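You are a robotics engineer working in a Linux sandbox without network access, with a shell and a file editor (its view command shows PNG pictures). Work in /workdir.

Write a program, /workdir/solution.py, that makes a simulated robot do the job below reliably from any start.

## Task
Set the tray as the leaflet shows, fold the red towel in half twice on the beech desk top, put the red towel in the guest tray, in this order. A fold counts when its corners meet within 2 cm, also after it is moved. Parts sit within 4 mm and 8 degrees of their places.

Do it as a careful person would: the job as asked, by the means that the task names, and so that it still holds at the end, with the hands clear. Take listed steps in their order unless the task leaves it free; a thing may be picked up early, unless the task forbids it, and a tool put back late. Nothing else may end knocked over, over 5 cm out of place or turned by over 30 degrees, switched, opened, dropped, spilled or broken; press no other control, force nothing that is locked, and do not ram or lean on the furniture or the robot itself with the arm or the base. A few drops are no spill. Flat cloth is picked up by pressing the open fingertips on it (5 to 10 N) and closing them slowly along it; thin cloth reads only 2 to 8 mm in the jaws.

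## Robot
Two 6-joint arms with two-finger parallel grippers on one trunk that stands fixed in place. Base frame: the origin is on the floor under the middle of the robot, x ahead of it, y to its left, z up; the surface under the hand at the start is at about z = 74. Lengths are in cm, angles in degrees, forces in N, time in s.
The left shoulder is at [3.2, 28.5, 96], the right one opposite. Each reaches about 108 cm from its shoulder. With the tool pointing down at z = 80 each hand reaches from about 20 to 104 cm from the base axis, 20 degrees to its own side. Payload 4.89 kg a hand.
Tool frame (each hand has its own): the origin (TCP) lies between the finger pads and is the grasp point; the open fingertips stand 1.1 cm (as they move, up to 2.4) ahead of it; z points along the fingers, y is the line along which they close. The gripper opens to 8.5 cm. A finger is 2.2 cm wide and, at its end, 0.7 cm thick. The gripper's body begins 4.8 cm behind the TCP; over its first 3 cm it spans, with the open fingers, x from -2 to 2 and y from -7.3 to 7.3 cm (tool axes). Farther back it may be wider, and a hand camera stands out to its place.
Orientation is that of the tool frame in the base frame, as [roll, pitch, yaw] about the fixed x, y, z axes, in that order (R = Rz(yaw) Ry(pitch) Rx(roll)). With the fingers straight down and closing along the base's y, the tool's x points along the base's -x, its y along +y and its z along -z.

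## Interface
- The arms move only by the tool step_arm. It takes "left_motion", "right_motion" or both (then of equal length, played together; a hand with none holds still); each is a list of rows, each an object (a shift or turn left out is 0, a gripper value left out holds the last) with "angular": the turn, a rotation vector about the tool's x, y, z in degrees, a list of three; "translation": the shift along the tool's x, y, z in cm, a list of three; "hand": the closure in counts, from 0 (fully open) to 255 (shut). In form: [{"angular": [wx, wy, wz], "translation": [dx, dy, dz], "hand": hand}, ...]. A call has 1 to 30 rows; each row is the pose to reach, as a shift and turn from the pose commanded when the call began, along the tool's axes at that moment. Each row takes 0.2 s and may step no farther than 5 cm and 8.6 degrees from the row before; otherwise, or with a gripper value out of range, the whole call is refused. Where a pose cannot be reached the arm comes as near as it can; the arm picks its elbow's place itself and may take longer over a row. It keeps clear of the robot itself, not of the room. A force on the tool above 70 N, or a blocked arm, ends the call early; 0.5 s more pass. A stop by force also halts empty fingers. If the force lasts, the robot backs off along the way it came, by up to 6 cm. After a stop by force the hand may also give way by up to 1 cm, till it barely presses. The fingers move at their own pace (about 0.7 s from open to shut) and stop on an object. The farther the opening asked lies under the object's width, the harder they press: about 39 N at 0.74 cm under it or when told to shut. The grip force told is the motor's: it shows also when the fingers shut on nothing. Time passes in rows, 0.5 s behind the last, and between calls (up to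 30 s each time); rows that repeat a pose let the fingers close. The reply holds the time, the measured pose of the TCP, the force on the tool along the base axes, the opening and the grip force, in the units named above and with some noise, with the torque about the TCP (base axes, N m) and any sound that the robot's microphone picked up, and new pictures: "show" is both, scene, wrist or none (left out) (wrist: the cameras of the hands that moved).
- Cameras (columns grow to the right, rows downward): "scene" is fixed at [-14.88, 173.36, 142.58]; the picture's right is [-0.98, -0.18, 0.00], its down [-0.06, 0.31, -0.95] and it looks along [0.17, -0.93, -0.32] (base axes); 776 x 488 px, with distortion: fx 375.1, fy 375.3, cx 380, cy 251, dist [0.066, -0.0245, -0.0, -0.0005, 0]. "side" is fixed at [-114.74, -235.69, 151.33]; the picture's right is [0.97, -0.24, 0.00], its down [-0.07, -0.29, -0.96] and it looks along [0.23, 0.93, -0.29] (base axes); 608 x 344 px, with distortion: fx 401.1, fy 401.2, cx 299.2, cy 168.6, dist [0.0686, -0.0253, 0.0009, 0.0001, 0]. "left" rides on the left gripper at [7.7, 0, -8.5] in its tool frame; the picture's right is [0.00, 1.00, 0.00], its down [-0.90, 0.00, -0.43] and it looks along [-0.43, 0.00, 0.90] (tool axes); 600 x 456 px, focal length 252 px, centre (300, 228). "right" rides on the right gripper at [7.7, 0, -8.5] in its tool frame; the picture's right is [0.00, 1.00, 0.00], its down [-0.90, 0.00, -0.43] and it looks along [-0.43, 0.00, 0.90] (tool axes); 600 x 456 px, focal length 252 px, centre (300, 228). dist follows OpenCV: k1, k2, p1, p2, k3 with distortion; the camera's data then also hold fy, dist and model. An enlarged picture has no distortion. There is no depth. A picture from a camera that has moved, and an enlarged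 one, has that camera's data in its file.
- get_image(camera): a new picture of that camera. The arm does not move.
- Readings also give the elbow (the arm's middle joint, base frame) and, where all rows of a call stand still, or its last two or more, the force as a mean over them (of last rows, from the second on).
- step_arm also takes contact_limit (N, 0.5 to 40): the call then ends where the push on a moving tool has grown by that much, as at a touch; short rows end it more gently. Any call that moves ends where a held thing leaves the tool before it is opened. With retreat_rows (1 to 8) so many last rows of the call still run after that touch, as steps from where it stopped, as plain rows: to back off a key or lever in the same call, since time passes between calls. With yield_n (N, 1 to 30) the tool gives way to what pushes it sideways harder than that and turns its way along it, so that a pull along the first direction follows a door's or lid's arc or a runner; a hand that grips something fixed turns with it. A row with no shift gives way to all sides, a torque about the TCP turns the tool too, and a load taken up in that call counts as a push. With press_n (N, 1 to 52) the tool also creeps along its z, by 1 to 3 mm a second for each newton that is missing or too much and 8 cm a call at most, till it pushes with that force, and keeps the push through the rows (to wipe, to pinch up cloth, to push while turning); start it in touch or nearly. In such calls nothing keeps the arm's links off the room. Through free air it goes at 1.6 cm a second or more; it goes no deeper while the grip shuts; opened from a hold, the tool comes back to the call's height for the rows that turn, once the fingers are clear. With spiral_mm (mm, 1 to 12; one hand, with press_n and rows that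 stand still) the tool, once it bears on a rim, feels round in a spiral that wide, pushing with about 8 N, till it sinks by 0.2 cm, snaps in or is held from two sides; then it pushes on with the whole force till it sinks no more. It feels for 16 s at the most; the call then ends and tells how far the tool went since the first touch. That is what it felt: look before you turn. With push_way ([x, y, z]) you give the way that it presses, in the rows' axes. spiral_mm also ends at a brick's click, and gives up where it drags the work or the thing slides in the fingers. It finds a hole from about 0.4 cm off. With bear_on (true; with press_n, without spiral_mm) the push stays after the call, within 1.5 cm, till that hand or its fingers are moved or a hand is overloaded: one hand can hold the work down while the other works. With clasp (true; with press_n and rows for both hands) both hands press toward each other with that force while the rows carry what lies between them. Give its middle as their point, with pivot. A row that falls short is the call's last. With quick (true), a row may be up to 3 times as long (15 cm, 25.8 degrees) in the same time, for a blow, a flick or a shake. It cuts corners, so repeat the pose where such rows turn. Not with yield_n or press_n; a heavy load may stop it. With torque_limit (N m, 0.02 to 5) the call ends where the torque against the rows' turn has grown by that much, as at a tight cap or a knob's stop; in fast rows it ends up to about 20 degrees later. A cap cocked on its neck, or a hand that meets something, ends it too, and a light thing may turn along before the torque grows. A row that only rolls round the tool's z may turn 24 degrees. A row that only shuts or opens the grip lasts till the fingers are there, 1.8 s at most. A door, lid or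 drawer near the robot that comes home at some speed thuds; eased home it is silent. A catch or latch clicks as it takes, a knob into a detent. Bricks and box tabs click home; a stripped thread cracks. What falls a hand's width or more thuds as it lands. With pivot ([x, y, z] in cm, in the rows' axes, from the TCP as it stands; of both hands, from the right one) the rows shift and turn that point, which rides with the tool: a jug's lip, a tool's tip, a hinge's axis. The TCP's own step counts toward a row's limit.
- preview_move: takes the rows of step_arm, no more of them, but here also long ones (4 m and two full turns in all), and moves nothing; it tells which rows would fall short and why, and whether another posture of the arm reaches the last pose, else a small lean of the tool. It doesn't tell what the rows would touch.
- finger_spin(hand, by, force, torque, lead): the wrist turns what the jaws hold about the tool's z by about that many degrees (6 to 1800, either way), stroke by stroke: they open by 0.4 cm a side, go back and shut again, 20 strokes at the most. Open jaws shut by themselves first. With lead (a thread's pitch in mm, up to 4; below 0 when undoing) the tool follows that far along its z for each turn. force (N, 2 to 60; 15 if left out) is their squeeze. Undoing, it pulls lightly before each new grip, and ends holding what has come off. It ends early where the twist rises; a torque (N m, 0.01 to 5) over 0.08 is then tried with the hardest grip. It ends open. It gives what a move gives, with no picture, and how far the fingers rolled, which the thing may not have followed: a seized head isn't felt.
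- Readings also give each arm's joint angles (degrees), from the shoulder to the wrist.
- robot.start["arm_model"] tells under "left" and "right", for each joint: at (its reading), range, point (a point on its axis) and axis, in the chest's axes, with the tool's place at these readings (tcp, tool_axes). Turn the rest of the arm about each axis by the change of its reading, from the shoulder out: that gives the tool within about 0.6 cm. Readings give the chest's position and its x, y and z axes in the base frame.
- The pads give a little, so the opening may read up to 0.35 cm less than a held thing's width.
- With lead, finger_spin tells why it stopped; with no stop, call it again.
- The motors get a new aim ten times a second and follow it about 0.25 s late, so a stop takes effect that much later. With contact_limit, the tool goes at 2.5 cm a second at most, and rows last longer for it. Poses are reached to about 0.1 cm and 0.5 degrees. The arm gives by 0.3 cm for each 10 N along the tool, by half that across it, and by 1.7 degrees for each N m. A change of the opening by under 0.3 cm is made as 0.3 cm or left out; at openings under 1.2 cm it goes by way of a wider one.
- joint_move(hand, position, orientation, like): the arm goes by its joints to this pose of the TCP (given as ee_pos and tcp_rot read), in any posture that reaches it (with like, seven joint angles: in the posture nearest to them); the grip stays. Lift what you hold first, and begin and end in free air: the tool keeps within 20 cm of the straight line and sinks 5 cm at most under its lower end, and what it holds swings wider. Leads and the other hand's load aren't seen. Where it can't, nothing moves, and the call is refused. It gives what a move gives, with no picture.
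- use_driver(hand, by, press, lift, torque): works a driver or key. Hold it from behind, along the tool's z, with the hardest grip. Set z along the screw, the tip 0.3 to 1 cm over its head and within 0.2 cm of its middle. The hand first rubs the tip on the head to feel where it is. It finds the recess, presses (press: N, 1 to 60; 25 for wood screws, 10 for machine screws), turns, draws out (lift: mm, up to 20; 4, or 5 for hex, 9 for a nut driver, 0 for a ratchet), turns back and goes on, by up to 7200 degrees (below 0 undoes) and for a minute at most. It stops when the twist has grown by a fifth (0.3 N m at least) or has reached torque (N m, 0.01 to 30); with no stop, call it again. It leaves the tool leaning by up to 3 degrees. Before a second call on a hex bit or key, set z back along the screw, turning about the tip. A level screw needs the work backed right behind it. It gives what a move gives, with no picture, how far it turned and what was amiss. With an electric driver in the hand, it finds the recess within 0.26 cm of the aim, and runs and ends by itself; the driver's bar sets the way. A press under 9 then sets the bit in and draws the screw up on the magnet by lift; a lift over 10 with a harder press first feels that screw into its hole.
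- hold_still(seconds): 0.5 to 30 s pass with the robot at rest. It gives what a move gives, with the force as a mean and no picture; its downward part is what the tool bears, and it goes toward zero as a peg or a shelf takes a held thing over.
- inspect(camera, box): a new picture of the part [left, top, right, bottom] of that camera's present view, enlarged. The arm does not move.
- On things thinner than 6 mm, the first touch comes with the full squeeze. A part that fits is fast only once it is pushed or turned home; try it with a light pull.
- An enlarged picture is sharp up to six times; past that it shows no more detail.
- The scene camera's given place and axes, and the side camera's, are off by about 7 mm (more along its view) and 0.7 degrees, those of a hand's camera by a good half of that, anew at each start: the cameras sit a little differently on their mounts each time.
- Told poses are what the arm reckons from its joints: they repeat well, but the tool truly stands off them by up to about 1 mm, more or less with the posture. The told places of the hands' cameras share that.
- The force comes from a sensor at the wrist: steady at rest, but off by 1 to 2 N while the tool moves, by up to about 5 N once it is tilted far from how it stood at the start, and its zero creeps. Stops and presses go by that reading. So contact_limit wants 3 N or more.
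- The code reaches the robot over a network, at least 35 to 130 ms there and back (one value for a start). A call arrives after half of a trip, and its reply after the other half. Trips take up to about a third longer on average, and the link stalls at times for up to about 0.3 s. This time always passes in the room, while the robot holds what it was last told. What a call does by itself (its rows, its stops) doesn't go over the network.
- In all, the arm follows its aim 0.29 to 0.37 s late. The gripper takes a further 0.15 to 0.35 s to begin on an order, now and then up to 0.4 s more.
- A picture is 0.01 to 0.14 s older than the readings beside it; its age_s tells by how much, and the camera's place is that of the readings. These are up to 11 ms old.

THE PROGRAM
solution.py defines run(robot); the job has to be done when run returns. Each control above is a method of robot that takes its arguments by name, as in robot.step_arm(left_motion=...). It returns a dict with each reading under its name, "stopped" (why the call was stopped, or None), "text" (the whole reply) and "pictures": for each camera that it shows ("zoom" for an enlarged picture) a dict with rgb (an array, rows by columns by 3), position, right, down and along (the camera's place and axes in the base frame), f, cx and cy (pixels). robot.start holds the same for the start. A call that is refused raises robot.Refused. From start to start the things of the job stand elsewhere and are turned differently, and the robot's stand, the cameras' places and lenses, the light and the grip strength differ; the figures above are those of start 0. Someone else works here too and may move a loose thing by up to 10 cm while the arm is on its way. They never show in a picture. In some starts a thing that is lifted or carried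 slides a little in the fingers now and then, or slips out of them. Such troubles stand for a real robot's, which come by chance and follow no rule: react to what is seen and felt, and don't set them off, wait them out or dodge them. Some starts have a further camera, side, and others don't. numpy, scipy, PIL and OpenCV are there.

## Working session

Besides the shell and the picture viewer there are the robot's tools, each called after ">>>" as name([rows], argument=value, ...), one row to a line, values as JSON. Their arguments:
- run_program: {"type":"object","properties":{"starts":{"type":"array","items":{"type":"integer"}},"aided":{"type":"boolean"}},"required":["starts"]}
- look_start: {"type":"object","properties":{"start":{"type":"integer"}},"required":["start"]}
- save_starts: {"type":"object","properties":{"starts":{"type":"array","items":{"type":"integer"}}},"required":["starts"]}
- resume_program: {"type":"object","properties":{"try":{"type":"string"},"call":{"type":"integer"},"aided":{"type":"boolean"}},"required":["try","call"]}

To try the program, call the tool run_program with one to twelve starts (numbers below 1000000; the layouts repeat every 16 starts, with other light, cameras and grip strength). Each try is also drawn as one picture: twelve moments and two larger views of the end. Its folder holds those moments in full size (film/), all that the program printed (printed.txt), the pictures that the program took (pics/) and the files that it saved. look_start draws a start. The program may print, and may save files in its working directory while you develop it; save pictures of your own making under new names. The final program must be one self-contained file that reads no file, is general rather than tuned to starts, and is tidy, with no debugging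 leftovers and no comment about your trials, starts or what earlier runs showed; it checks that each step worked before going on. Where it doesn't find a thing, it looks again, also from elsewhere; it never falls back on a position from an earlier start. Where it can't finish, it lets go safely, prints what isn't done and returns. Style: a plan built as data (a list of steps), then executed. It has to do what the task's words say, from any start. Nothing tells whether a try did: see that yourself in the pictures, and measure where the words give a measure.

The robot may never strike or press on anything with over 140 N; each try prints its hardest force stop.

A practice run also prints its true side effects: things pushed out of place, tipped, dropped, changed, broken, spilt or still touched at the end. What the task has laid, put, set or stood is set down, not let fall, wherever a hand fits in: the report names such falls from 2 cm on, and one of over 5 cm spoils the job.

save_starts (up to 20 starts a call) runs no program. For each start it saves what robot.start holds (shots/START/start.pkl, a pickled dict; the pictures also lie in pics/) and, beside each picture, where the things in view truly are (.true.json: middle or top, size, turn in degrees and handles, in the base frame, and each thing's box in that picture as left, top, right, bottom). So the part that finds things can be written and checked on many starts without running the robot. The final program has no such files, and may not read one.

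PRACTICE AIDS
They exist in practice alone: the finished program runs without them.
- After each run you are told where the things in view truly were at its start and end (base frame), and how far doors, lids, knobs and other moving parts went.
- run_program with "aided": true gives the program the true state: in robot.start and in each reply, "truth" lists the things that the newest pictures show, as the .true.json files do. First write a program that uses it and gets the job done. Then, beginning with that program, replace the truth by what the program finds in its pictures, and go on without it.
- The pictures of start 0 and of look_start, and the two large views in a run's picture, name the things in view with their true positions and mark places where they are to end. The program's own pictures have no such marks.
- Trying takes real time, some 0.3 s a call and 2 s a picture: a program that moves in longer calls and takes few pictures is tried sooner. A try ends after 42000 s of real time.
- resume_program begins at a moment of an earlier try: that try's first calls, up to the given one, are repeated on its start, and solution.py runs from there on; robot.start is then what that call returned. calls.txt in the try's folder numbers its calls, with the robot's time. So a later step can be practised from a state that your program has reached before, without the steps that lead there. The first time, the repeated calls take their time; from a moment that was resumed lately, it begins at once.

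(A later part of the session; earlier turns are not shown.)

```bash
cd /workdir && cat src/g_towel.py
```

```text
# ---------------------------------------------------------------- handling the towel

PINCH_FORCE = 7.0
UPRIGHT = np.zeros(2)
ROLL = {"left": -90.0, "right": 90.0}
SPLAYED = {hand: heading(18.0 * SIDE[hand]) for hand in HANDS}  # the ways in which both hands can point level
OVERHANG = 2.6  # how far the spread towel's near edge is pushed out over the desk's edge
INSET = 1.6  # how far inside a corner the jaws take that edge
LEAST_READING = {1: 0.06, 2: 0.18, 4: 0.35}  # of the jaws' opening, shut on so many layers


def other_hand(hand):
    return HANDS[1 - HANDS.index(hand)]


def work_centre(bench):
    """The middle of the free desk top beside the tray."""
    return np.array([bench.front + 17.0, max(bench.places[BIG_RING][1] + 41.0, 6.0)])


def fingertips(bench, hand):
    pose = bench.arms.pose(hand)
    return (pose[:3] + tip_length(0.0) * axes_of(pose)[:, 2])[:2]


def hand_at(bench, hand, xy, height, yaw):
    return bench.arms.reaching(hand, xy, bench.desk + height, yaw)


def hands_at(bench, grips, height, opening=0.0):
    """Poses for grips {hand: (place, yaw, lean)}.  A hand that stands close behind the other leans back from it."""
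    poses, far = {}, None
    for hand in sorted(grips, key=lambda hand: -grips[hand][0][0]):
        xy, yaw, lean = grips[hand]
        if far:
            way = grips[far][0] - xy
            needed = poses[far][4:] @ unit(way) + 15.0 - 1.5 * (np.linalg.norm(way) - 15.0)
            lean = lean + max(needed, 0.0) * ramp(unit(way)[0], 0.0, 0.5) * unit(way)
        poses[hand], far = bench.arms.reaching(hand, xy, bench.desk + height, yaw, opening, lean), hand
    return poses


def along_path(stations):
    return {hand: [poses[hand] for poses in stations] for hand in stations[0]}


def see_towel(bench, hand, xy, height=0.3):
    """Look down on the towel with one hand, the other out of the way; if need be from other places."""
    for hand, place in ((hand, xy), ("left", (75.0, 32.0)), ("right", (75.0, -32.0)), ("left", (64.0, 0.0))):
        for _ in range(2):
            above, other = bench.within_reach(hand, pose_at(place, bench.desk + 38.0)), other_hand(hand)
            bench.go_both({hand: [bench.raised(hand, 14.0), above], other: [bench.raised(other, 14.0), bench.parked(other)]},
                          opening=OPEN, show="wrist")
            bench.cloth = Cloth(bench, bench.shown(hand), height)
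            snapshot(bench, hand, bench.cloth)
            if bench.cloth.is_whole():
                return bench.cloth
            if bench.cloth.share < 0.02:
                break
            place = bench.cloth.points.mean(axis=0)
    raise Trouble("the towel is not to be seen")


def holds_cloth(bench, hand, layers=1):
    return LEAST_READING[layers] < bench.arms.opening(hand) < 1.8


def check_pinch(bench, hands):
    for hand in hands:
        if not holds_cloth(bench, hand):
            raise Trouble(f"the towel is not in the {hand} hand")


def bear(bench, hands):
    """Press the fingertips down till they bear on the cloth."""
    for _ in range(4):
        bench.arms.rest(hands, 4, press_n=PINCH_FORCE)
        if min(bench.arms.force(hand)[2] for hand in hands) > 0.6 * PINCH_FORCE:
            return
    raise Trouble("the fingers do not bear on the towel")


def touch(bench, grips, opening):
    """Press the open fingertips on the cloth, if it still lies as last seen.  Grips are {hand: (place, yaw, lean)}."""
    bench.go_both(along_path([hands_at(bench, grips, height, opening) for height in (12.0, 0.9)]), opening=opening, show="wrist")
    for hand, (xy, _, _) in grips.items():
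        close = Cloth(bench, bench.shown(hand))
        changed = (close.mask != bench.cloth.mask)[close.seen & bench.cloth.seen & within(xy, 10.0)]
        note('   touch', hand, np.round(xy, 1), 'changed %.2f' % np.mean(changed))
        if changed.sum() > 0.35 * len(changed):
            raise Trouble("the towel has been moved")
    bear(bench, list(grips))


def pinch(bench, grips, opening):
    """Gather the cloth between the fingertips into a ridge, and raise it a little."""
    arms, hands = bench.arms, list(grips)
    touch(bench, grips, opening)
    if arms.grip(hands, *np.linspace(opening, 1.3, int(opening))[1:], 0.0, press_n=PINCH_FORCE):
        arms.grip(hands, 1.3, 0.0, press_n=PINCH_FORCE)
    carry(bench, {hand: [shifted(arms.pose(hand), z=3.0)] for hand in hands}, step=2.0)
    note('   pinched', [bench.arms.opening(hand) for hand in hands])


def corner_grip(corner, depth, yaw_near=0.0):
    """The grip across a corner, with the yaw nearest to the one given."""
    return corner.tip + depth * corner.inward, yaw_near + wrap(bearing(corner.inward) - yaw_near, 180.0), UPRIGHT


def carry(bench, paths, step=2.5, **options):
    bench.go_both(paths, step=step, **options)
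    check_pinch(bench, paths)


def lift(bench, hands, height=9.0):
    """Raise the open hands.  The robot may stop once for each, where the cloth comes off its fingertips."""
    paths = {hand: [bench.within_reach(hand, shifted(bench.arms.pose(hand), z=height))] for hand in hands}
    if all(bench.arms.move(paths, step=3.0) for _ in hands):
        bench.go_both(paths, step=3.0)


def let_go(bench, hands, opening=4.5):
    bench.arms.grip(hands, opening / 2, opening)
    lift(bench, hands)


def lay_on_desk(bench, hand):
    """Bring the towel that hangs from this hand over the free desk top, and lay it down there."""
    arms, centre = bench.arms, work_centre(bench)
    yaw = np.clip(arms.pose(hand)[3], -90.0, 90.0)
    way = ((centre, 40.0), (centre + 10.0 * SIDE[hand] * LEFT, 2.5))
    arms.move({hand: [bench.raised(hand, 30.0)] + [hand_at(bench, hand, xy, height, yaw) for xy, height in way]}, step=3.0)
    let_go(bench, [hand])


def level(bench, xy, height, way, lean=75.0, roll=90.0):
    """A pose with the fingers pointing nearly level along this way, one above the other."""
    return tip_pose(xy, bench.desk + height, 0.0, bearing(way) + roll, lean * way)


def opened(pose, opening):
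    """The pose at which the lower fingertip stands where it does with the jaws shut at the pose given."""
    _, jaws, along = axes_of(pose).T
    shift = (tip_length(0.0) - tip_length(opening)) * along + np.sign(jaws[2]) * jaws * opening / 2
    return shifted(pose, shift[:2], shift[2])


def pitched(bench, hand, xy, height, way, pitch, toward):
    """The pose of a hand that pointed level along a way, once the direction "toward" has dipped by this angle."""
    axes = swing(-pitch * toward) @ axes_of(level(bench, xy, 0.0, way, 90.0, ROLL[hand]))
    return pose_of(np.append(xy, bench.desk + height) - tip_length(0.0) * axes[:, 2], axes, ROLL[hand])


def clamp(bench, places, layers):
    """Take the layers that jut out over the desk's edge flat between the jaws.  Places are {hand: (place, way)}.  Returns where.

    The lower finger rises along the arc that lifts their drooping edge, and only then slides in under them.
    """
    arms = bench.arms

    def before_edge(xy, way, distance):
        return xy + way * (bench.front - distance - FINGER_WIDTH / 2 * abs(way[1]) - xy[0]) / way[0]

    def poses(distance, height, opening, lean=73.0):
        return {hand: opened(level(bench, before_edge(xy, way, distance), height, way, lean, ROLL[hand]), opening)
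                for hand, (xy, way) in places.items()}

    bench.go_both(along_path([poses(7.0, 15.0, 5.5, 50.0), poses(4.2, -2.1, 5.5)]), opening=5.5)
    bench.go_both(along_path([poses(0.45, -2.1, 5.5)]), step=2.0)
    bench.go_both(along_path([poses(*place, 5.5) for place in ((0.5, -1.5), (1.0, -0.8), (1.25, 0.1))]), step=0.45)
    slot = 1.6 if layers == 1 else 5.5  # a single layer would rear up before a finger that is pushed under it
    arms.grip_moving(poses(1.25, 0.0, slot), 5.5, slot)
    bench.go_both(along_path([poses(0.5, 0.0, slot)]), step=0.45)
    arms.grip_moving(poses(0.5, -0.1, 1.3), slot, 1.3)
    arms.grip(list(places), 1.3, 0.0)
    note('   clamped', [arms.opening(hand) for hand in places])
    if max(np.linalg.norm(arms.force(hand)) for hand in places) > 12.0:
        raise Trouble("the jaws have caught the desk")
    if not all(holds_cloth(bench, hand, layers) for hand in places):
        raise Trouble("the jaws did not close on all layers of the towel")
    return {hand: before_edge(*place, 0.5) for hand, place in places.items()}


def unclamp(bench, hands):
    """Open the jaws upward and draw the lower fingers level out from under the cloth."""
    poses = {hand: opened(bench.arms.pose(hand), 3.5) for hand in hands}
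    bench.arms.grip_moving(poses, 0.9, 3.5)
    back = {hand: -unit(axes_of(pose)[:2, 2]) for hand, pose in poses.items()}
    way = ((2.8, 0.0), (4.5, 2.5), (6.0, 11.0))
    bench.go_both({hand: [shifted(poses[hand], out * back[hand], z) for out, z in way] for hand in hands}, step=1.5)


class Line:
    """The towel hanging between both hands, as from a clothes line."""

    def __init__(self, bench, leans=None):
        left, right = (fingertips(bench, hand) for hand in HANDS)
        self.bench, self.leans = bench, leans or dict.fromkeys(HANDS, UPRIGHT)
        self.middle, self.width, self.angle = (left + right) / 2, gap(left, right), 90.0 + wrap(bearing(left - right) - 90.0)
        self.twists = {hand: bench.arms.pose(hand)[3] - self.angle for hand in HANDS}
        self.height = 3.0

    def _poses(self, middle, height, angle):
        half = heading(angle) * self.width / 2
        return hands_at(self.bench, {hand: (middle + SIDE[hand] * half, angle + self.twists[hand], self.leans[hand]) for hand in HANDS}, height)

    def go(self, *way, angle=90.0):
        """Carry it through these places (its middle, its height), turned so that it runs at this angle toward the left hand."""
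        states = [np.array([*self.middle, self.height, self.angle])]
        for middle, height in way:
            count = int(abs(angle - states[-1][3]) / 15.0) + 1
            states += list(np.linspace(states[-1], [*middle, height, angle], count + 1)[1:])
        carry(self.bench, along_path([self._poses(state[:2], *state[2:]) for state in states[1:]]))
        (self.middle, self.height), self.angle = way[-1], angle

    def stretch(self, most):
        """Draw the hands apart till the cloth pulls, and keep a width that just holds it straight."""
        arms, more = self.bench.arms, heading(self.angle) * (most - self.width) / 2
        arms.move({hand: [shifted(arms.pose(hand), SIDE[hand] * more)] for hand in HANDS}, step=0.5, contact_limit=3.0)
        check_pinch(self.bench, HANDS)
        self.width = gap(*(fingertips(self.bench, hand) for hand in HANDS)) - 0.7
        note('   stretched to %.1f' % (self.width + 0.7))


# ---------------------------------------------------------------- spreading the towel

FLAT = np.array([TOWEL_SHORT, TOWEL_LONG])
CORNER_DEPTH = 2.6


def pick_corner(bench, hand):
    """The most pointed corner that has room for the hand and lies within its reach."""
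    cloth = bench.cloth
    free = bare_wood([cloth.view], bench.desk) | ~cloth.seen | ndimage.binary_dilation(cloth.mask, disc(1.5))
    things = GRID[~ndimage.binary_closing(free, disc(1.0), border_value=1) & (GRID[..., 0] > bench.front + 3.0)]
    middle = cloth.points.mean(axis=0)

    def cost(corner):
        xy, yaw, _ = corner_grip(corner, 3.0)
        room = np.linalg.norm(things - xy, axis=1).min(initial=10.0)
        reach = min(bench.arms.spare_reach(hand, tip_pose(xy, bench.desk, 0.0, yaw)), xy[0] - bench.front - 1.0)
        evenness = cloth.weave(xy, 5.0)[1]
        tried = bench.pinched is not None and gap(corner.tip, bench.pinched) < 8.0
        return corner.angle + 120.0 * tried - 3.0 * gap(corner.tip, middle) - 80.0 * evenness - 12.0 * room - 15.0 * min(reach, 2.0)

    farthest = cloth.points[np.argmax(np.linalg.norm(cloth.points - middle, axis=1))]
    return min(cloth.corners() or [cloth.corner_at(farthest)], key=cost)


def shake_out(bench):
    """Lift the towel by the uppermost layer in its middle, so that its folds fall open, and lay it on the free desk top."""
    depth = ndimage.distance_transform_edt(bench.cloth.mask & (GRID[..., 0] > bench.front)) * CELL
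    depth -= 0.1 * np.linalg.norm(GRID - bench.cloth.points.mean(axis=0), axis=-1)
    xy = GRID[np.unravel_index(np.argmax(depth), depth.shape)]
    hand = "right" if xy[1] < work_centre(bench)[1] - 14.0 else "left"
    bench.go(other_hand(hand), bench.parked(other_hand(hand)))
    pinch(bench, {hand: (xy, 0.0, UPRIGHT)}, 5.0)
    bench.folded = False
    lay_on_desk(bench, hand)


def trail(bench):
    """Lift the towel by a corner with the left hand and draw it out lengthwise on the desk."""
    (x, y), corner = work_centre(bench), pick_corner(bench, "left")
    grip = corner_grip(corner, 2.8)
    pinch(bench, {"left": grip}, 4.8)
    yaw = -90.0 if heading(grip[1]) @ corner.inward > 0 else 90.0
    way = (((x - 2.0, y + 6.0), 45.0), ((x - 2.0, y - 24.0), 45.0), ((x - 1.0, y - 14.0), 39.0), ((x, y + 26.0), 2.5))
    carry(bench, {"left": [hand_at(bench, "left", bench.cloth.points.mean(axis=0), 26.0, grip[1])]
                  + [hand_at(bench, "left", place, height, yaw) for place, height in way]}, step=3.3)


def lay_diagonal(bench):
    """Take the far end of the trailed towel too, unless it is still bunched up, and lay it down creased along its diagonal."""
    x, y = work_centre(bench)
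    cloth = bench.cloth = Cloth(bench, bench.view_from("right", (x, y - 8.0), 36.0))
    snapshot(bench, "right", cloth)
    lengths = np.linalg.norm(cloth.points - fingertips(bench, "left"), axis=1)
    if lengths.max(initial=0.0) > 24.0:
        pinch(bench, {"right": corner_grip(cloth.corner_at(cloth.points[np.argmax(lengths)], 6.0), 3.0, 90.0)}, 6.0)
        line = Line(bench)
        line.width, line.twists = line.width - 1.0, {"left": bench.arms.pose("left")[3] - 90.0, "right": 0.0}
        line.go(((x, y), 12.0), ((x - 4.0, y), 27.0))
        line.stretch(44.0)
        comb(line, 5.0, 27.0, 1.2)
    bench.pinched = fingertips(bench, "left")
    let_go(bench, HANDS)


def comb(line, lower, reach, height):
    """Lay the hanging towel down away from the robot.  Its tail is drawn over the desk's edge, which leaves it flat."""
    (_, y), front = work_centre(line.bench), line.bench.front
    line.go(((front - 5.0, y), 28.0))
    line.go(((front - 3.0, y), 22.5 - lower), ((front + 12.0, y), 10.0 - lower / 2), ((front + reach, y), height))


def lay_flat(bench, corners):
    """Lift a long edge by its left and right corner till the towel hangs open, and lay it down with that edge leading."""
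    (left, right), (x, y) = corners, work_centre(bench)
    normal = across(left.tip - right.tip)
    outward = np.sign(normal[0] * (normal @ (left.tip - bench.cloth.points.mean(axis=0))))
    yaws = {hand: 45.0 * SIDE[hand] * outward for hand in HANDS}
    pinch(bench, {hand: corner_grip(corner, CORNER_DEPTH, 0.8 * yaws[hand]) for hand, corner in zip(HANDS, corners)}, 2 * CORNER_DEPTH)
    line = Line(bench)
< truncated lines 307-349 >
...ese out over the desk's edge.  Returns where they are then."""
    corners = dict(zip(HANDS, bench.cloth.near_corners()))
    edge = corners["left"] - corners["right"]
    yaw, half = bearing(edge) - 90.0, np.linalg.norm(edge) / 2 + 0.1
    ends = {hand: np.array([bench.front - OVERHANG, work_centre(bench)[1] + SIDE[hand] * half]) for hand in HANDS}
    inset = {hand: np.array([4.7, -3.4 * SIDE[hand]]) for hand in HANDS}
    touch(bench, {hand: (turned(corners[hand] + inset[hand], corners[hand], yaw), yaw, UPRIGHT) for hand in HANDS}, 4.0)
    bench.go_both({hand: [pose_at(ends[hand] + inset[hand], bench.arms.pose(hand)[2])] for hand in HANDS}, step=1.0, press_n=6.0)
    lift(bench, HANDS)
    return ends


def raise_edge(bench, grips, *further):
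    """Lift the near edge by the clamped corners, the jaws following the cloth's slope."""
    way = ((1.5, 5.0, 25.0), (6.0, 15.0, 50.0), *further)
    carry(bench, {hand: [pitched(bench, hand, grips[hand] + out * AHEAD, height, SPLAYED[hand], pitch, AHEAD) for out, height, pitch in way]
                  for hand in HANDS})


def turn_over(bench):
    """Take the near corners flat in the jaws, which leaves no crease in them, and lay the towel down by them."""
    arms, corners = bench.arms, jut_edge(bench)
    grips = clamp(bench, {hand: (corners[hand] - INSET * SIDE[hand] * LEFT, SPLAYED[hand]) for hand in HANDS}, 1)
    raise_edge(bench, grips, (8.0, 28.0, 80.0))
    line = Line(bench, {hand: arms.pose(hand)[4:] for hand in HANDS})
    line.height, line.width = 28.0, line.width - 0.5
    line.stretch(line.width + 5.0)
    comb(line, 0.0, 27.5, 0.4)
    arms.grip_moving({hand: shifted(arms.pose(hand), 1.25 * AHEAD, 0.2) for hand in HANDS}, 0.9, 2.5)
    bench.go_both({hand: [bench.within_reach(hand, shifted(arms.pose(hand), 2.2 * AHEAD, z)) for z in (0.0, 8.0)] for hand in HANDS}, step=1.5)
    see_towel(bench, "left", work_centre(bench), 0.2)


def sweep(bench, corner):
    """Skim outward over a corner with one finger, as with a spatula, which turns back a flap that lies on it."""
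    hand = "left" if corner.tip[1] > bench.cloth.box.centre[1] else "right"
    roll, other = wrap(bearing(-corner.inward) + 90.0, 180.0) - bearing(-corner.inward), other_hand(hand)
    for lean in np.arange(42.0, 0.0, -4.0):
        above, *way = (opened(level(bench, corner.tip + depth * corner.inward, height, -corner.inward, lean, roll), 4.0)
                       for depth, height in ((7.5, 9.0), (7.0, 0.85), (0.0, 0.85), (-0.5, 3.0)))
        if bench.arms.spare_reach(hand, above) > 1.5:
            break
    bench.go_both({hand: [bench.raised(hand, 14.0), above], other: [bench.raised(other, 14.0), bench.parked(other)]}, opening=4.0)
    bench.arms.move({hand: way}, step=1.2)
    lift(bench, [hand])


def flaps(bench, which=CORNERS):
    """The corners that are turned in.  Small flaps that outlast several turns of the towel are left."""
    corners, slack = [bench.cloth.box_corner(signs) for signs in which], 0.7 if bench.turns < 3 else 1.3
    note('      corners', [round(bench.cloth.beyond(corner), 2) for corner in corners])
    return [corner for corner in corners if bench.cloth.beyond(corner) < -slack]


def open_flaps(bench, which=CORNERS):
    corners = flaps(bench, which)
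    for corner in corners:
        sweep(bench, corner)
    if corners:
        see_towel(bench, "left", bench.cloth.box.centre, 0.2)


def lies_flat(bench):
    note('   flat? share %.2f' % bench.cloth.share, bench.cloth.box.size.round(1))
    return lies_open(bench) and np.abs(bench.cloth.box.size - FLAT).max() < 1.5 and not flaps(bench)


def curls_up(bench):
    """Whether a far corner stands up.  Seen from low down, it then reaches out beyond the edges beside it."""
    box = bench.cloth.box
    bench.go("left", pose_at(box.centre - 2.5 * AHEAD, bench.desk + 15.0, 0.0, 35.0 * AHEAD), show="wrist")
    cloth = Cloth(bench, bench.shown("left"), 0.2)
    cloth.box = box
    note('   curls', [round(cloth.beyond(cloth.box_corner(signs)), 2) for signs in CORNERS[2:]])
    return max(cloth.beyond(cloth.box_corner(signs)) for signs in CORNERS[2:]) > 1.5


def smooth_towel(bench):
    """Turn the towel over, and brush its corners open, till none is turned in or stands up any more."""
    open_flaps(bench, CORNERS[:2])
    for _ in range(4):
        turn_over(bench)
        bench.turns += 1
        if lies_open(bench):
            open_flaps(bench)
        if not lies_open(bench) or lies_flat(bench) and not curls_up(bench):
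            return


# ---------------------------------------------------------------- folding the towel

HALVED = np.array([13.4, TOWEL_LONG])
QUARTERED = np.array([13.6, 19.6])
COMPARTMENT = np.array([24.4, 19.8])
JUT = 2.35  # how far the folded towel's open edge is to jut out over the desk's edge


def jutting_corner(bench, cloth, hand, flipped=False):
    """Where the uppermost corner on this hand's side would lie if it did not droop.  The stripes behind it tell."""
    stripe, ahead = -bench.stripe if flipped else bench.stripe, GRID[..., 0] - bench.front
    edge = SIDE[hand] * cloth.span(SIDE[hand] * LEFT, AHEAD, bench.front, bench.front + 3.0)[1]
    region = (np.abs(GRID[..., 1] - edge) < 4.5) & (ahead > 0.0) & (ahead < 8.5)
    middle = cloth.stripe_near(bench.front - JUT - 0.9 + TOWEL_SHORT / 2 + stripe, AHEAD, region) - stripe
    return np.array([middle - TOWEL_SHORT / 2, edge])


def fold_once(bench):
    """Take the near corners in the jaws, let the far edge swing under and out over the desk's edge, and lay them on its corners."""
    middle = bench.cloth.box.centre @ bench.cloth.box.axes[0]
    bench.stripe = bench.cloth.stripe_near(middle, bench.cloth.box.axes[0], bench.cloth.mask) - middle
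    jut_edge(bench)
    cloth = see_towel(bench, "left", work_centre(bench) - 6.0 * AHEAD, 0.2)
    corners = {hand: jutting_corner(bench, cloth, hand) for hand in HANDS}
    note('   corners', [corners[hand].round(2) for hand in HANDS], 'stripe %.2f' % bench.stripe)
    grips = clamp(bench, {hand: (corners[hand] - 1.9 * SIDE[hand] * LEFT, SPLAYED[hand]) for hand in HANDS}, 1)
    half = gap(*corners.values()) / 2
    ends = {hand: np.array([bench.front - JUT, max(work_centre(bench)[1], 10.5) + SIDE[hand] * half]) for hand in HANDS}

    def station(out, height, pitch, slope):
        """The corners so far out from where they are to lie and so high, the cloth leaving them at this slope under the way ahead."""
        poses = {}
        for hand, far in zip(HANDS, np.broadcast_to(out, 2)):
            depth, aside = grips[hand] - corners[hand]
            xy = ends[hand] + (far + depth * heading(slope)[0], aside)
            poses[hand] = pitched(bench, hand, xy, height - depth * heading(slope)[1], SPLAYED[hand], pitch, AHEAD)
        return poses

    def go(*stations, **options):
        carry(bench, along_path([station(*state) for state in stations]), **options)

    raise_edge(bench, grips)
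    drawn, missing = np.full(2, TOWEL_SHORT), np.ones(2)
    for _ in range(6):
        if missing.max() > 0.6:
            drawn = np.full(2, drawn.min() - missing.max())
            go((8.0, 30.5, 80.0, 90.0), (-2.5, 30.5, 80.0, 90.0))
            go((0.0, 24.5, 80.0, 90.0), (16.0, 11.5, 80.0, 143.0), (drawn, 1.5, 90.0, 180.0))
        else:
            drawn = drawn - np.minimum(missing, 0.0)
            go((22.5, 7.5, 88.0, 135.0), (drawn, 1.5, 90.0, 180.0))
        go((22.5, 7.5, 88.0, 135.0), (13.5, 11.0, 80.0, 90.0), show="wrist")
        tails = {hand: jutting_corner(bench, Cloth(bench, bench.shown(hand), 0.2), hand, flipped=True) for hand in HANDS}
        missing = np.array([tails[hand][0] - ends[hand][0] for hand in HANDS])
        note('   tails', drawn.round(1), [(tails[hand] - ends[hand]).round(2) for hand in HANDS])
        if np.abs(missing).max() <= 0.6:
            break
    else:
        raise Trouble("the lower corners do not come to lie at the desk's edge")
    aside = np.mean([tails[hand][1] - ends[hand][1] for hand in HANDS])
    ends = {hand: np.array([tails[hand][0], ends[hand][1] + aside]) for hand in HANDS}
    bench.folded = True
    go((12.0, 13.0, 78.0, 85.0), (5.0, 8.3, 60.0, 45.0), (1.5, 2.6, 45.0, 0.0), (0.0, 1.1, 45.0, 0.0), step=1.5)
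    unclamp(bench, HANDS)
    see_towel(bench, "left", (ends["left"] + ends["right"]) / 2 + 8.0 * AHEAD, 0.4)


def lies_folded(cloth, size, slack):
    """Whether an even layer lies uppermost, and the outline is this large along each of its edges."""
    sizes = np.array([[np.ptp(cloth.beside(axis, side)) for axis in (0, 1)] for side in (1.0, -1.0)])
    note('   folded? share %.3f' % cloth.share, cloth.box.centre.round(1), cloth.box.size.round(1), round(cloth.box.skew, 1), sizes.T.ravel().round(1), 'even %.2f' % cloth.weave(cloth.box.centre, 25.0)[1])
    return np.abs(sizes - size).max() < slack and cloth.weave(cloth.box.centre, 25.0)[1] > 0.52


def is_halved(bench):
    """Whether the crease runs along the towel's middle, and the open edge juts out far enough for the jaws."""
    cloth = bench.cloth
    if not lies_folded(cloth, HALVED, 1.6):
        return False
    for hand in HANDS:
        x, y = jutting_corner(bench, cloth, hand)
        crease = cloth.span(AHEAD, SIDE[hand] * LEFT, SIDE[hand] * y - 4.5, SIDE[hand] * y - 1.0)[1]
        note('   half', hand, 'top %.2f jut %.2f' % (crease - x, bench.front - x))
        if abs(crease - x - HALVED[0]) > 0.9 or bench.front - x < 1.2:
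            return False
    return True


def scoop(bench, edge):
    """Gather the halved towel's left edge in the left hand.  Its outer finger runs on the desk, so that it takes both layers."""
    arms = bench.arms
    for lean in (3.0, 4.5, 6.0):
        touch(bench, {"left": (edge - 1.3 * LEFT, 0.0, -lean * LEFT)}, 4.0)
        arms.grip_moving({"left": shifted(arms.pose("left"), -1.35 * LEFT)}, 4.0, 1.3, press_n=PINCH_FORCE)
        arms.grip(["left"], 1.3, 0.0, press_n=PINCH_FORCE)
        note('   scooped', arms.opening("left"))
        if holds_cloth(bench, "left", 4):
            return
        arms.grip_moving({"left": shifted(arms.pose("left"), 1.35 * LEFT)}, 0.9, 4.0, press_n=PINCH_FORCE)
        lift(bench, ["left"], 4.0)
    raise Trouble("the left hand does not get both layers")


def fold_twice(bench):
    """Turn the left half over onto the right: its corners in the right hand's jaws, the end of its crease in the left hand's."""
    arms, cloth = bench.arms, bench.cloth
    left, right = (jutting_corner(bench, cloth, hand) for hand in HANDS)
    note('   corners', [left.round(2), right.round(2)])
    far_left, far_right = (np.array([cloth.beside(0, SIDE[hand], 2.0, 6.0)[1] - 1.4, cloth.beside(1, 1.0, 1.5, 4.5)[int(hand == "left")]]) @ cloth.box.axes
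                           for hand in HANDS)
    start = clamp(bench, {"right": (left - INSET * LEFT, AHEAD)}, 2)["right"]
    end = right + (start - left) * (1.0, -1.0) + (0.05, 0.25)
    scoop(bench, far_left)
    far_start, far_end = fingertips(bench, "left"), far_right + (0.6, 4.5)

    def arc(share):
        over, up, low = (1 - np.cos(np.pi * share)) / 2, np.sin(np.pi * share), 0.3 + 1.1 * share
        return {"right": level(bench, start + over * (end - start), low + 12.5 * up, AHEAD, 75.0 - 20.0 * share, 90.0 - 180.0 * share),
                "left": arms.reaching("left", far_start + over * (far_end - far_start), bench.desk + low + 10.5 * up, 0.0, lean=-8.0 * share * AHEAD)}

    for shares in np.split(np.linspace(0.125, 1.0, 8), 2):
        carry(bench, along_path([arc(share) for share in shares]))
    arms.grip_moving({"left": shifted(arms.pose("left"), -1.5 * LEFT, 0.3)}, 0.9, 3.0)
    bench.go("left", *(bench.within_reach("left", shifted(arms.pose("left"), -1.5 * LEFT, z)) for z in (2.5, 6.0)), step=1.5)
    unclamp(bench, ["right"])
    see_towel(bench, "right", right + (7.0, 8.0), 0.8)


def is_quartered(bench):
    return lies_folded(bench.cloth, QUARTERED, 1.6)


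# ---------------------------------------------------------------- laying the towel in the tray

SLANT = 20.0  # how far the jaws point to the left as they take the stacked corners


def compartment(bench, view, guess):
    """The middle of the tray's dark towel compartment in a view, and how well its outline fits there."""
    grid = plane(WORK_X, WORK_Y, bench.desk + 1.8)
    dark = np.where(view.sees(grid), 1.0 - sample(view.colour("wood"), view.project(grid)), 0.5).astype(np.float32)
    x, y = np.meshgrid(np.arange(-60, 61) * CELL, np.arange(-60, 61) * CELL, indexing="ij")
    outside = np.maximum(-x - 12.85, np.abs(y) - 10.5)
    kernel = np.where((np.abs(outside) < 1.3) & (x < 10.0), -np.sign(outside), 0.0)
    score = cv2.filter2D(dark, -1, (kernel / np.sum(kernel > 0)).astype(np.float32)) * within(guess, 12.0)
    return GRID[np.unravel_index(np.argmax(score), score.shape)], score.max()


def see_tray(bench):
    """The middle of the towel compartment, as the last view of the towel shows it, or else a view from above it."""
    guess = bench.rings() - 18.1 * AHEAD
    centre, score = compartment(bench, bench.cloth.view, guess)
    note('   tray', centre, 'guess', guess.round(1), 'score %.2f' % score)
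    if score < 0.5:
        centre, score = compartment(bench, bench.view_from("right", guess, 38.0), guess)
    if score < 0.5:
        raise Trouble("the tray is not to be seen")
    for shape in RINGS + PARTS:
        bench.places[shape] = bench.places[shape] + np.append(centre - guess, 0.0)
    return centre


def stow_towel(bench):
    """Take all four corners in the jaws, so that they stay together, and lay the towel down lengthwise in the tray."""
    box, tray = bench.cloth.box, see_tray(bench)
    stack = np.array([bench.front - 0.9, bench.cloth.near_corners()[1][1] + 1.8])
    start = clamp(bench, {"right": (stack, heading(box.skew + SLANT))}, 4)["right"]
    lever = box.axes @ (box.corner((1.0, -1.0), QUARTERED * (0.5, 0.5)) - start)
    end = tray + across(lever) + (0.4, -1.2)
    hang = unit(lever) @ (lever + QUARTERED / 2) + 0.5

    def pose(xy, out, height, pitch, turn):
        toward = heading(bearing(lever) + turn)
        return bench.within_reach("right", pitched(bench, "right", xy + out * toward, height, heading(SLANT + turn), pitch, toward))

    rise = ((1.5, 5.0, 25.0), (6.0, 13.0, 45.0), (9.0, hang + 3.0, 70.0))
    descent = ((hang - 1.0, hang + 0.5, 70.0), (hang - 7.5, hang - 5.0, 64.0), (8.0, 10.5, 56.0), (3.0, 5.0, 50.0), (0.0, 2.1, 50.0))
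    carry(bench, {"right": [pose(start, *state, box.skew) for state in rise] + [pose(end, hang - 1.0, hang + 3.5, 70.0, -87.0)]})
    carry(bench, {"right": [pose(end, *state, -87.0) for state in descent]}, step=2.0)
    unclamp(bench, ["right"])
    see_towel(bench, "right", tray, 1.3)


def is_stowed(bench):
    reach = np.abs(bench.cloth.points - see_tray(bench)).max(axis=0)
    note('   stowed?', reach)
    return lies_folded(bench.cloth, QUARTERED[::-1] + (-0.3, 0.9), 1.9) and np.all(reach < COMPARTMENT / 2 + 0.8)
```

```bash
cd /workdir && sed -n 300,352p src/g_towel.py && cat src/h_plan.py src/a_head.py
```

```text
    """Lift a long edge by its left and right corner till the towel hangs open, and lay it down with that edge leading."""
    (left, right), (x, y) = corners, work_centre(bench)
    normal = across(left.tip - right.tip)
    outward = np.sign(normal[0] * (normal @ (left.tip - bench.cloth.points.mean(axis=0))))
    yaws = {hand: 45.0 * SIDE[hand] * outward for hand in HANDS}
    pinch(bench, {hand: corner_grip(corner, CORNER_DEPTH, 0.8 * yaws[hand]) for hand, corner in zip(HANDS, corners)}, 2 * CORNER_DEPTH)
    line = Line(bench)
    line.width, line.twists = min(line.width, 31.0), {hand: yaws[hand] - 90.0 for hand in HANDS}
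    line.go(((x, y), 14.0), ((x - 8.0 * outward, y), 28.0))
    line.stretch(38.0)
    comb(line, 0.0, 27.0, 1.0)
    let_go(bench, HANDS, 2 * CORNER_DEPTH)


def lies_open(bench):
    """Whether the towel lies spread out with a straight long edge toward the robot."""
    cloth = bench.cloth
    if cloth.share < 0.62:
        return False
    left, right = cloth.near_corners()
    middle, along = (left + right) / 2, unit(left - right)
    bow = cloth.span(-across(along), along, middle @ along - 6.0, middle @ along + 6.0)[0] + middle @ across(along)
    ahead, aside = middle - (bench.front, work_centre(bench)[1])
    note('   open? share %.2f' % cloth.share, left.round(1), right.round(1), 'length %.1f bow %.1f' % (gap(left, right), bow), round(cloth.box.skew, 1))
    return (abs(gap(left, right) - TOWEL_LONG) < 2.5 and abs(bow) < 3.0 and abs(bearing(along) - 90.0) < 15.0
            and abs(cloth.box.skew) < 15.0 and -3.0 < ahead < 14.0 and abs(aside) < 12.0)


def spread_towel(bench):
    """Open the towel out, each time from the edge that lies best.  A towel that was folded amiss is shaken out first."""
    see_towel(bench, "left", work_centre(bench) + (0.0 if bench.cloth else 18.0) * LEFT)
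    lays, bench.folded = 0, bench.folded and bench.cloth.share < 0.62
    for _ in range(8):
        if bench.folded or bench.cloth.box.centre[1] < work_centre(bench)[1] - 18.0:
            shake_out(bench)
            lays = 0
        elif lies_open(bench):
            return
        elif lays < 2 and bench.cloth.free_edge():
            lay_flat(bench, bench.cloth.free_edge())
            lays += 1
        else:
            trail(bench)
            lay_diagonal(bench)
            lays = 0
        see_towel(bench, "left", work_centre(bench), 0.2)


def jut_edge(bench):
    """Press on the towel behind its near corners and push these out over the desk's edge.  Returns where they are then."""
    corners = dict(zip(HANDS, bench.cloth.near_corners()))
    edge = corners["left"] - corners["right"]
    yaw, half = bearing(edge) - 90.0, np.linalg.norm(edge) / 2 + 0.1


# ---------------------------------------------------------------- the plan

@dataclass(frozen=True)
class Step:
    """One step of the job.  A step on the towel has a test that tells from the last look at it whether its result holds."""

    name: str
    action: Callable
    holds: Optional[Callable] = None


LEAFLET = (Seat(CUP, BIG_RING, 0.0), Seat(STRAINER, CUP, 3.2), Seat(LID, STRAINER, 4.3), Seat(POT, SMALL_RING, 0.0, -45.0))

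PLAN = [
    Step("find the tea things", survey),
    *(Step(f"set the {seat.part.name} in the {seat.base.name}", partial(set_part, seat=seat)) for seat in LEAFLET),
    Step("spread the towel out", spread_towel, lies_open),
    Step("smooth its corners", smooth_towel, lies_flat),
    Step("fold it in half", fold_once, is_halved),
    Step("fold it in half again", fold_twice, is_quartered),
    Step("lay it in the tray", stow_towel, is_stowed),
]
SETBACKS = 8


def free_hands(bench):
    """Set down what the hands hold, and take them clear."""
    arms = bench.arms
    if arms.holds_part("right"):
        let_down(bench)
    aloft = [hand for hand in HANDS if holds_cloth(bench, hand) and arms.pose(hand)[2] > bench.desk + 7.0][:1]
    for hand in reversed(HANDS):
        if hand not in aloft:
            arms.grip([hand], max(arms.opening(hand), 5.0))
            along = axes_of(arms.pose(hand))[:, 2]
            back = bench.within_reach(hand, shifted(arms.pose(hand), -5.0 * along[:2], -5.0 * along[2]))
            high = bench.within_reach(hand, shifted(back, z=max(bench.desk + 18.0 - back[2], 0.0)))
            arms.move({hand: [back, high, bench.parked(hand)]}, step=3.5)
    for hand in aloft:
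        lay_on_desk(bench, hand)


def step_to_repeat(bench, index, afresh):
    """After a setback: the last step up to this one that can start from the towel as it now lies, or else its first."""
    if PLAN[index - 1].holds and PLAN[index].holds:
        see_towel(bench, "right", bench.cloth.box.centre, 0.5)
        while PLAN[index - 1].holds and (afresh or not PLAN[index - 1].holds(bench)):
            index -= 1
    return index


def run(robot):
    bench, index, setbacks, shaken = Bench(robot), 0, [], False
    while index < len(PLAN) and len(setbacks) <= SETBACKS:
        try:
            if shaken:
                free_hands(bench)
                index, shaken = step_to_repeat(bench, index, setbacks.count(index) % 2 == 0), False
            step = PLAN[index]
            note('STEP', step.name)
            step.action(bench)
            if step.holds and not step.holds(bench):
                raise Trouble("the towel does not lie as it should")
            dump(bench)
            index += 1
        except (Trouble, robot.Refused) as trouble:
            print(f"setback in '{PLAN[index].name}': {trouble}")
            note('SETBACK', trouble)
            setbacks, shaken = setbacks + [index], True
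    if index < len(PLAN):
        print("not done:", "; ".join(step.name for step in PLAN[index:]))
        free_hands(bench)
"""Set the guest tea tray, fold the red towel twice and lay it in the tray.

Lengths are in cm and angles in degrees, in the robot's base frame.  A hand's pose is the
6-vector (x, y, z, yaw, lean x, lean y): at yaw 0 the hand camera looks along +x and the jaws
close along y; the lean is the way the fingers point off the vertical, its length the angle.
"""
import itertools
from dataclasses import dataclass, replace
from functools import cached_property, partial
from typing import Callable, Optional

import cv2
import numpy as np
from scipy import ndimage, optimize
from scipy.spatial.transform import Rotation

HANDS = ("left", "right")
SIDE = {"left": 1.0, "right": -1.0}
UP = np.array([0.0, 0.0, 1.0])
TOOL_DOWN = np.diag([-1.0, 1.0, -1.0])
DESK_GUESS = 74.0
OPEN = 8.5
FINGER_WIDTH = 2.2


class Trouble(Exception):
    """A step did not work out."""
```

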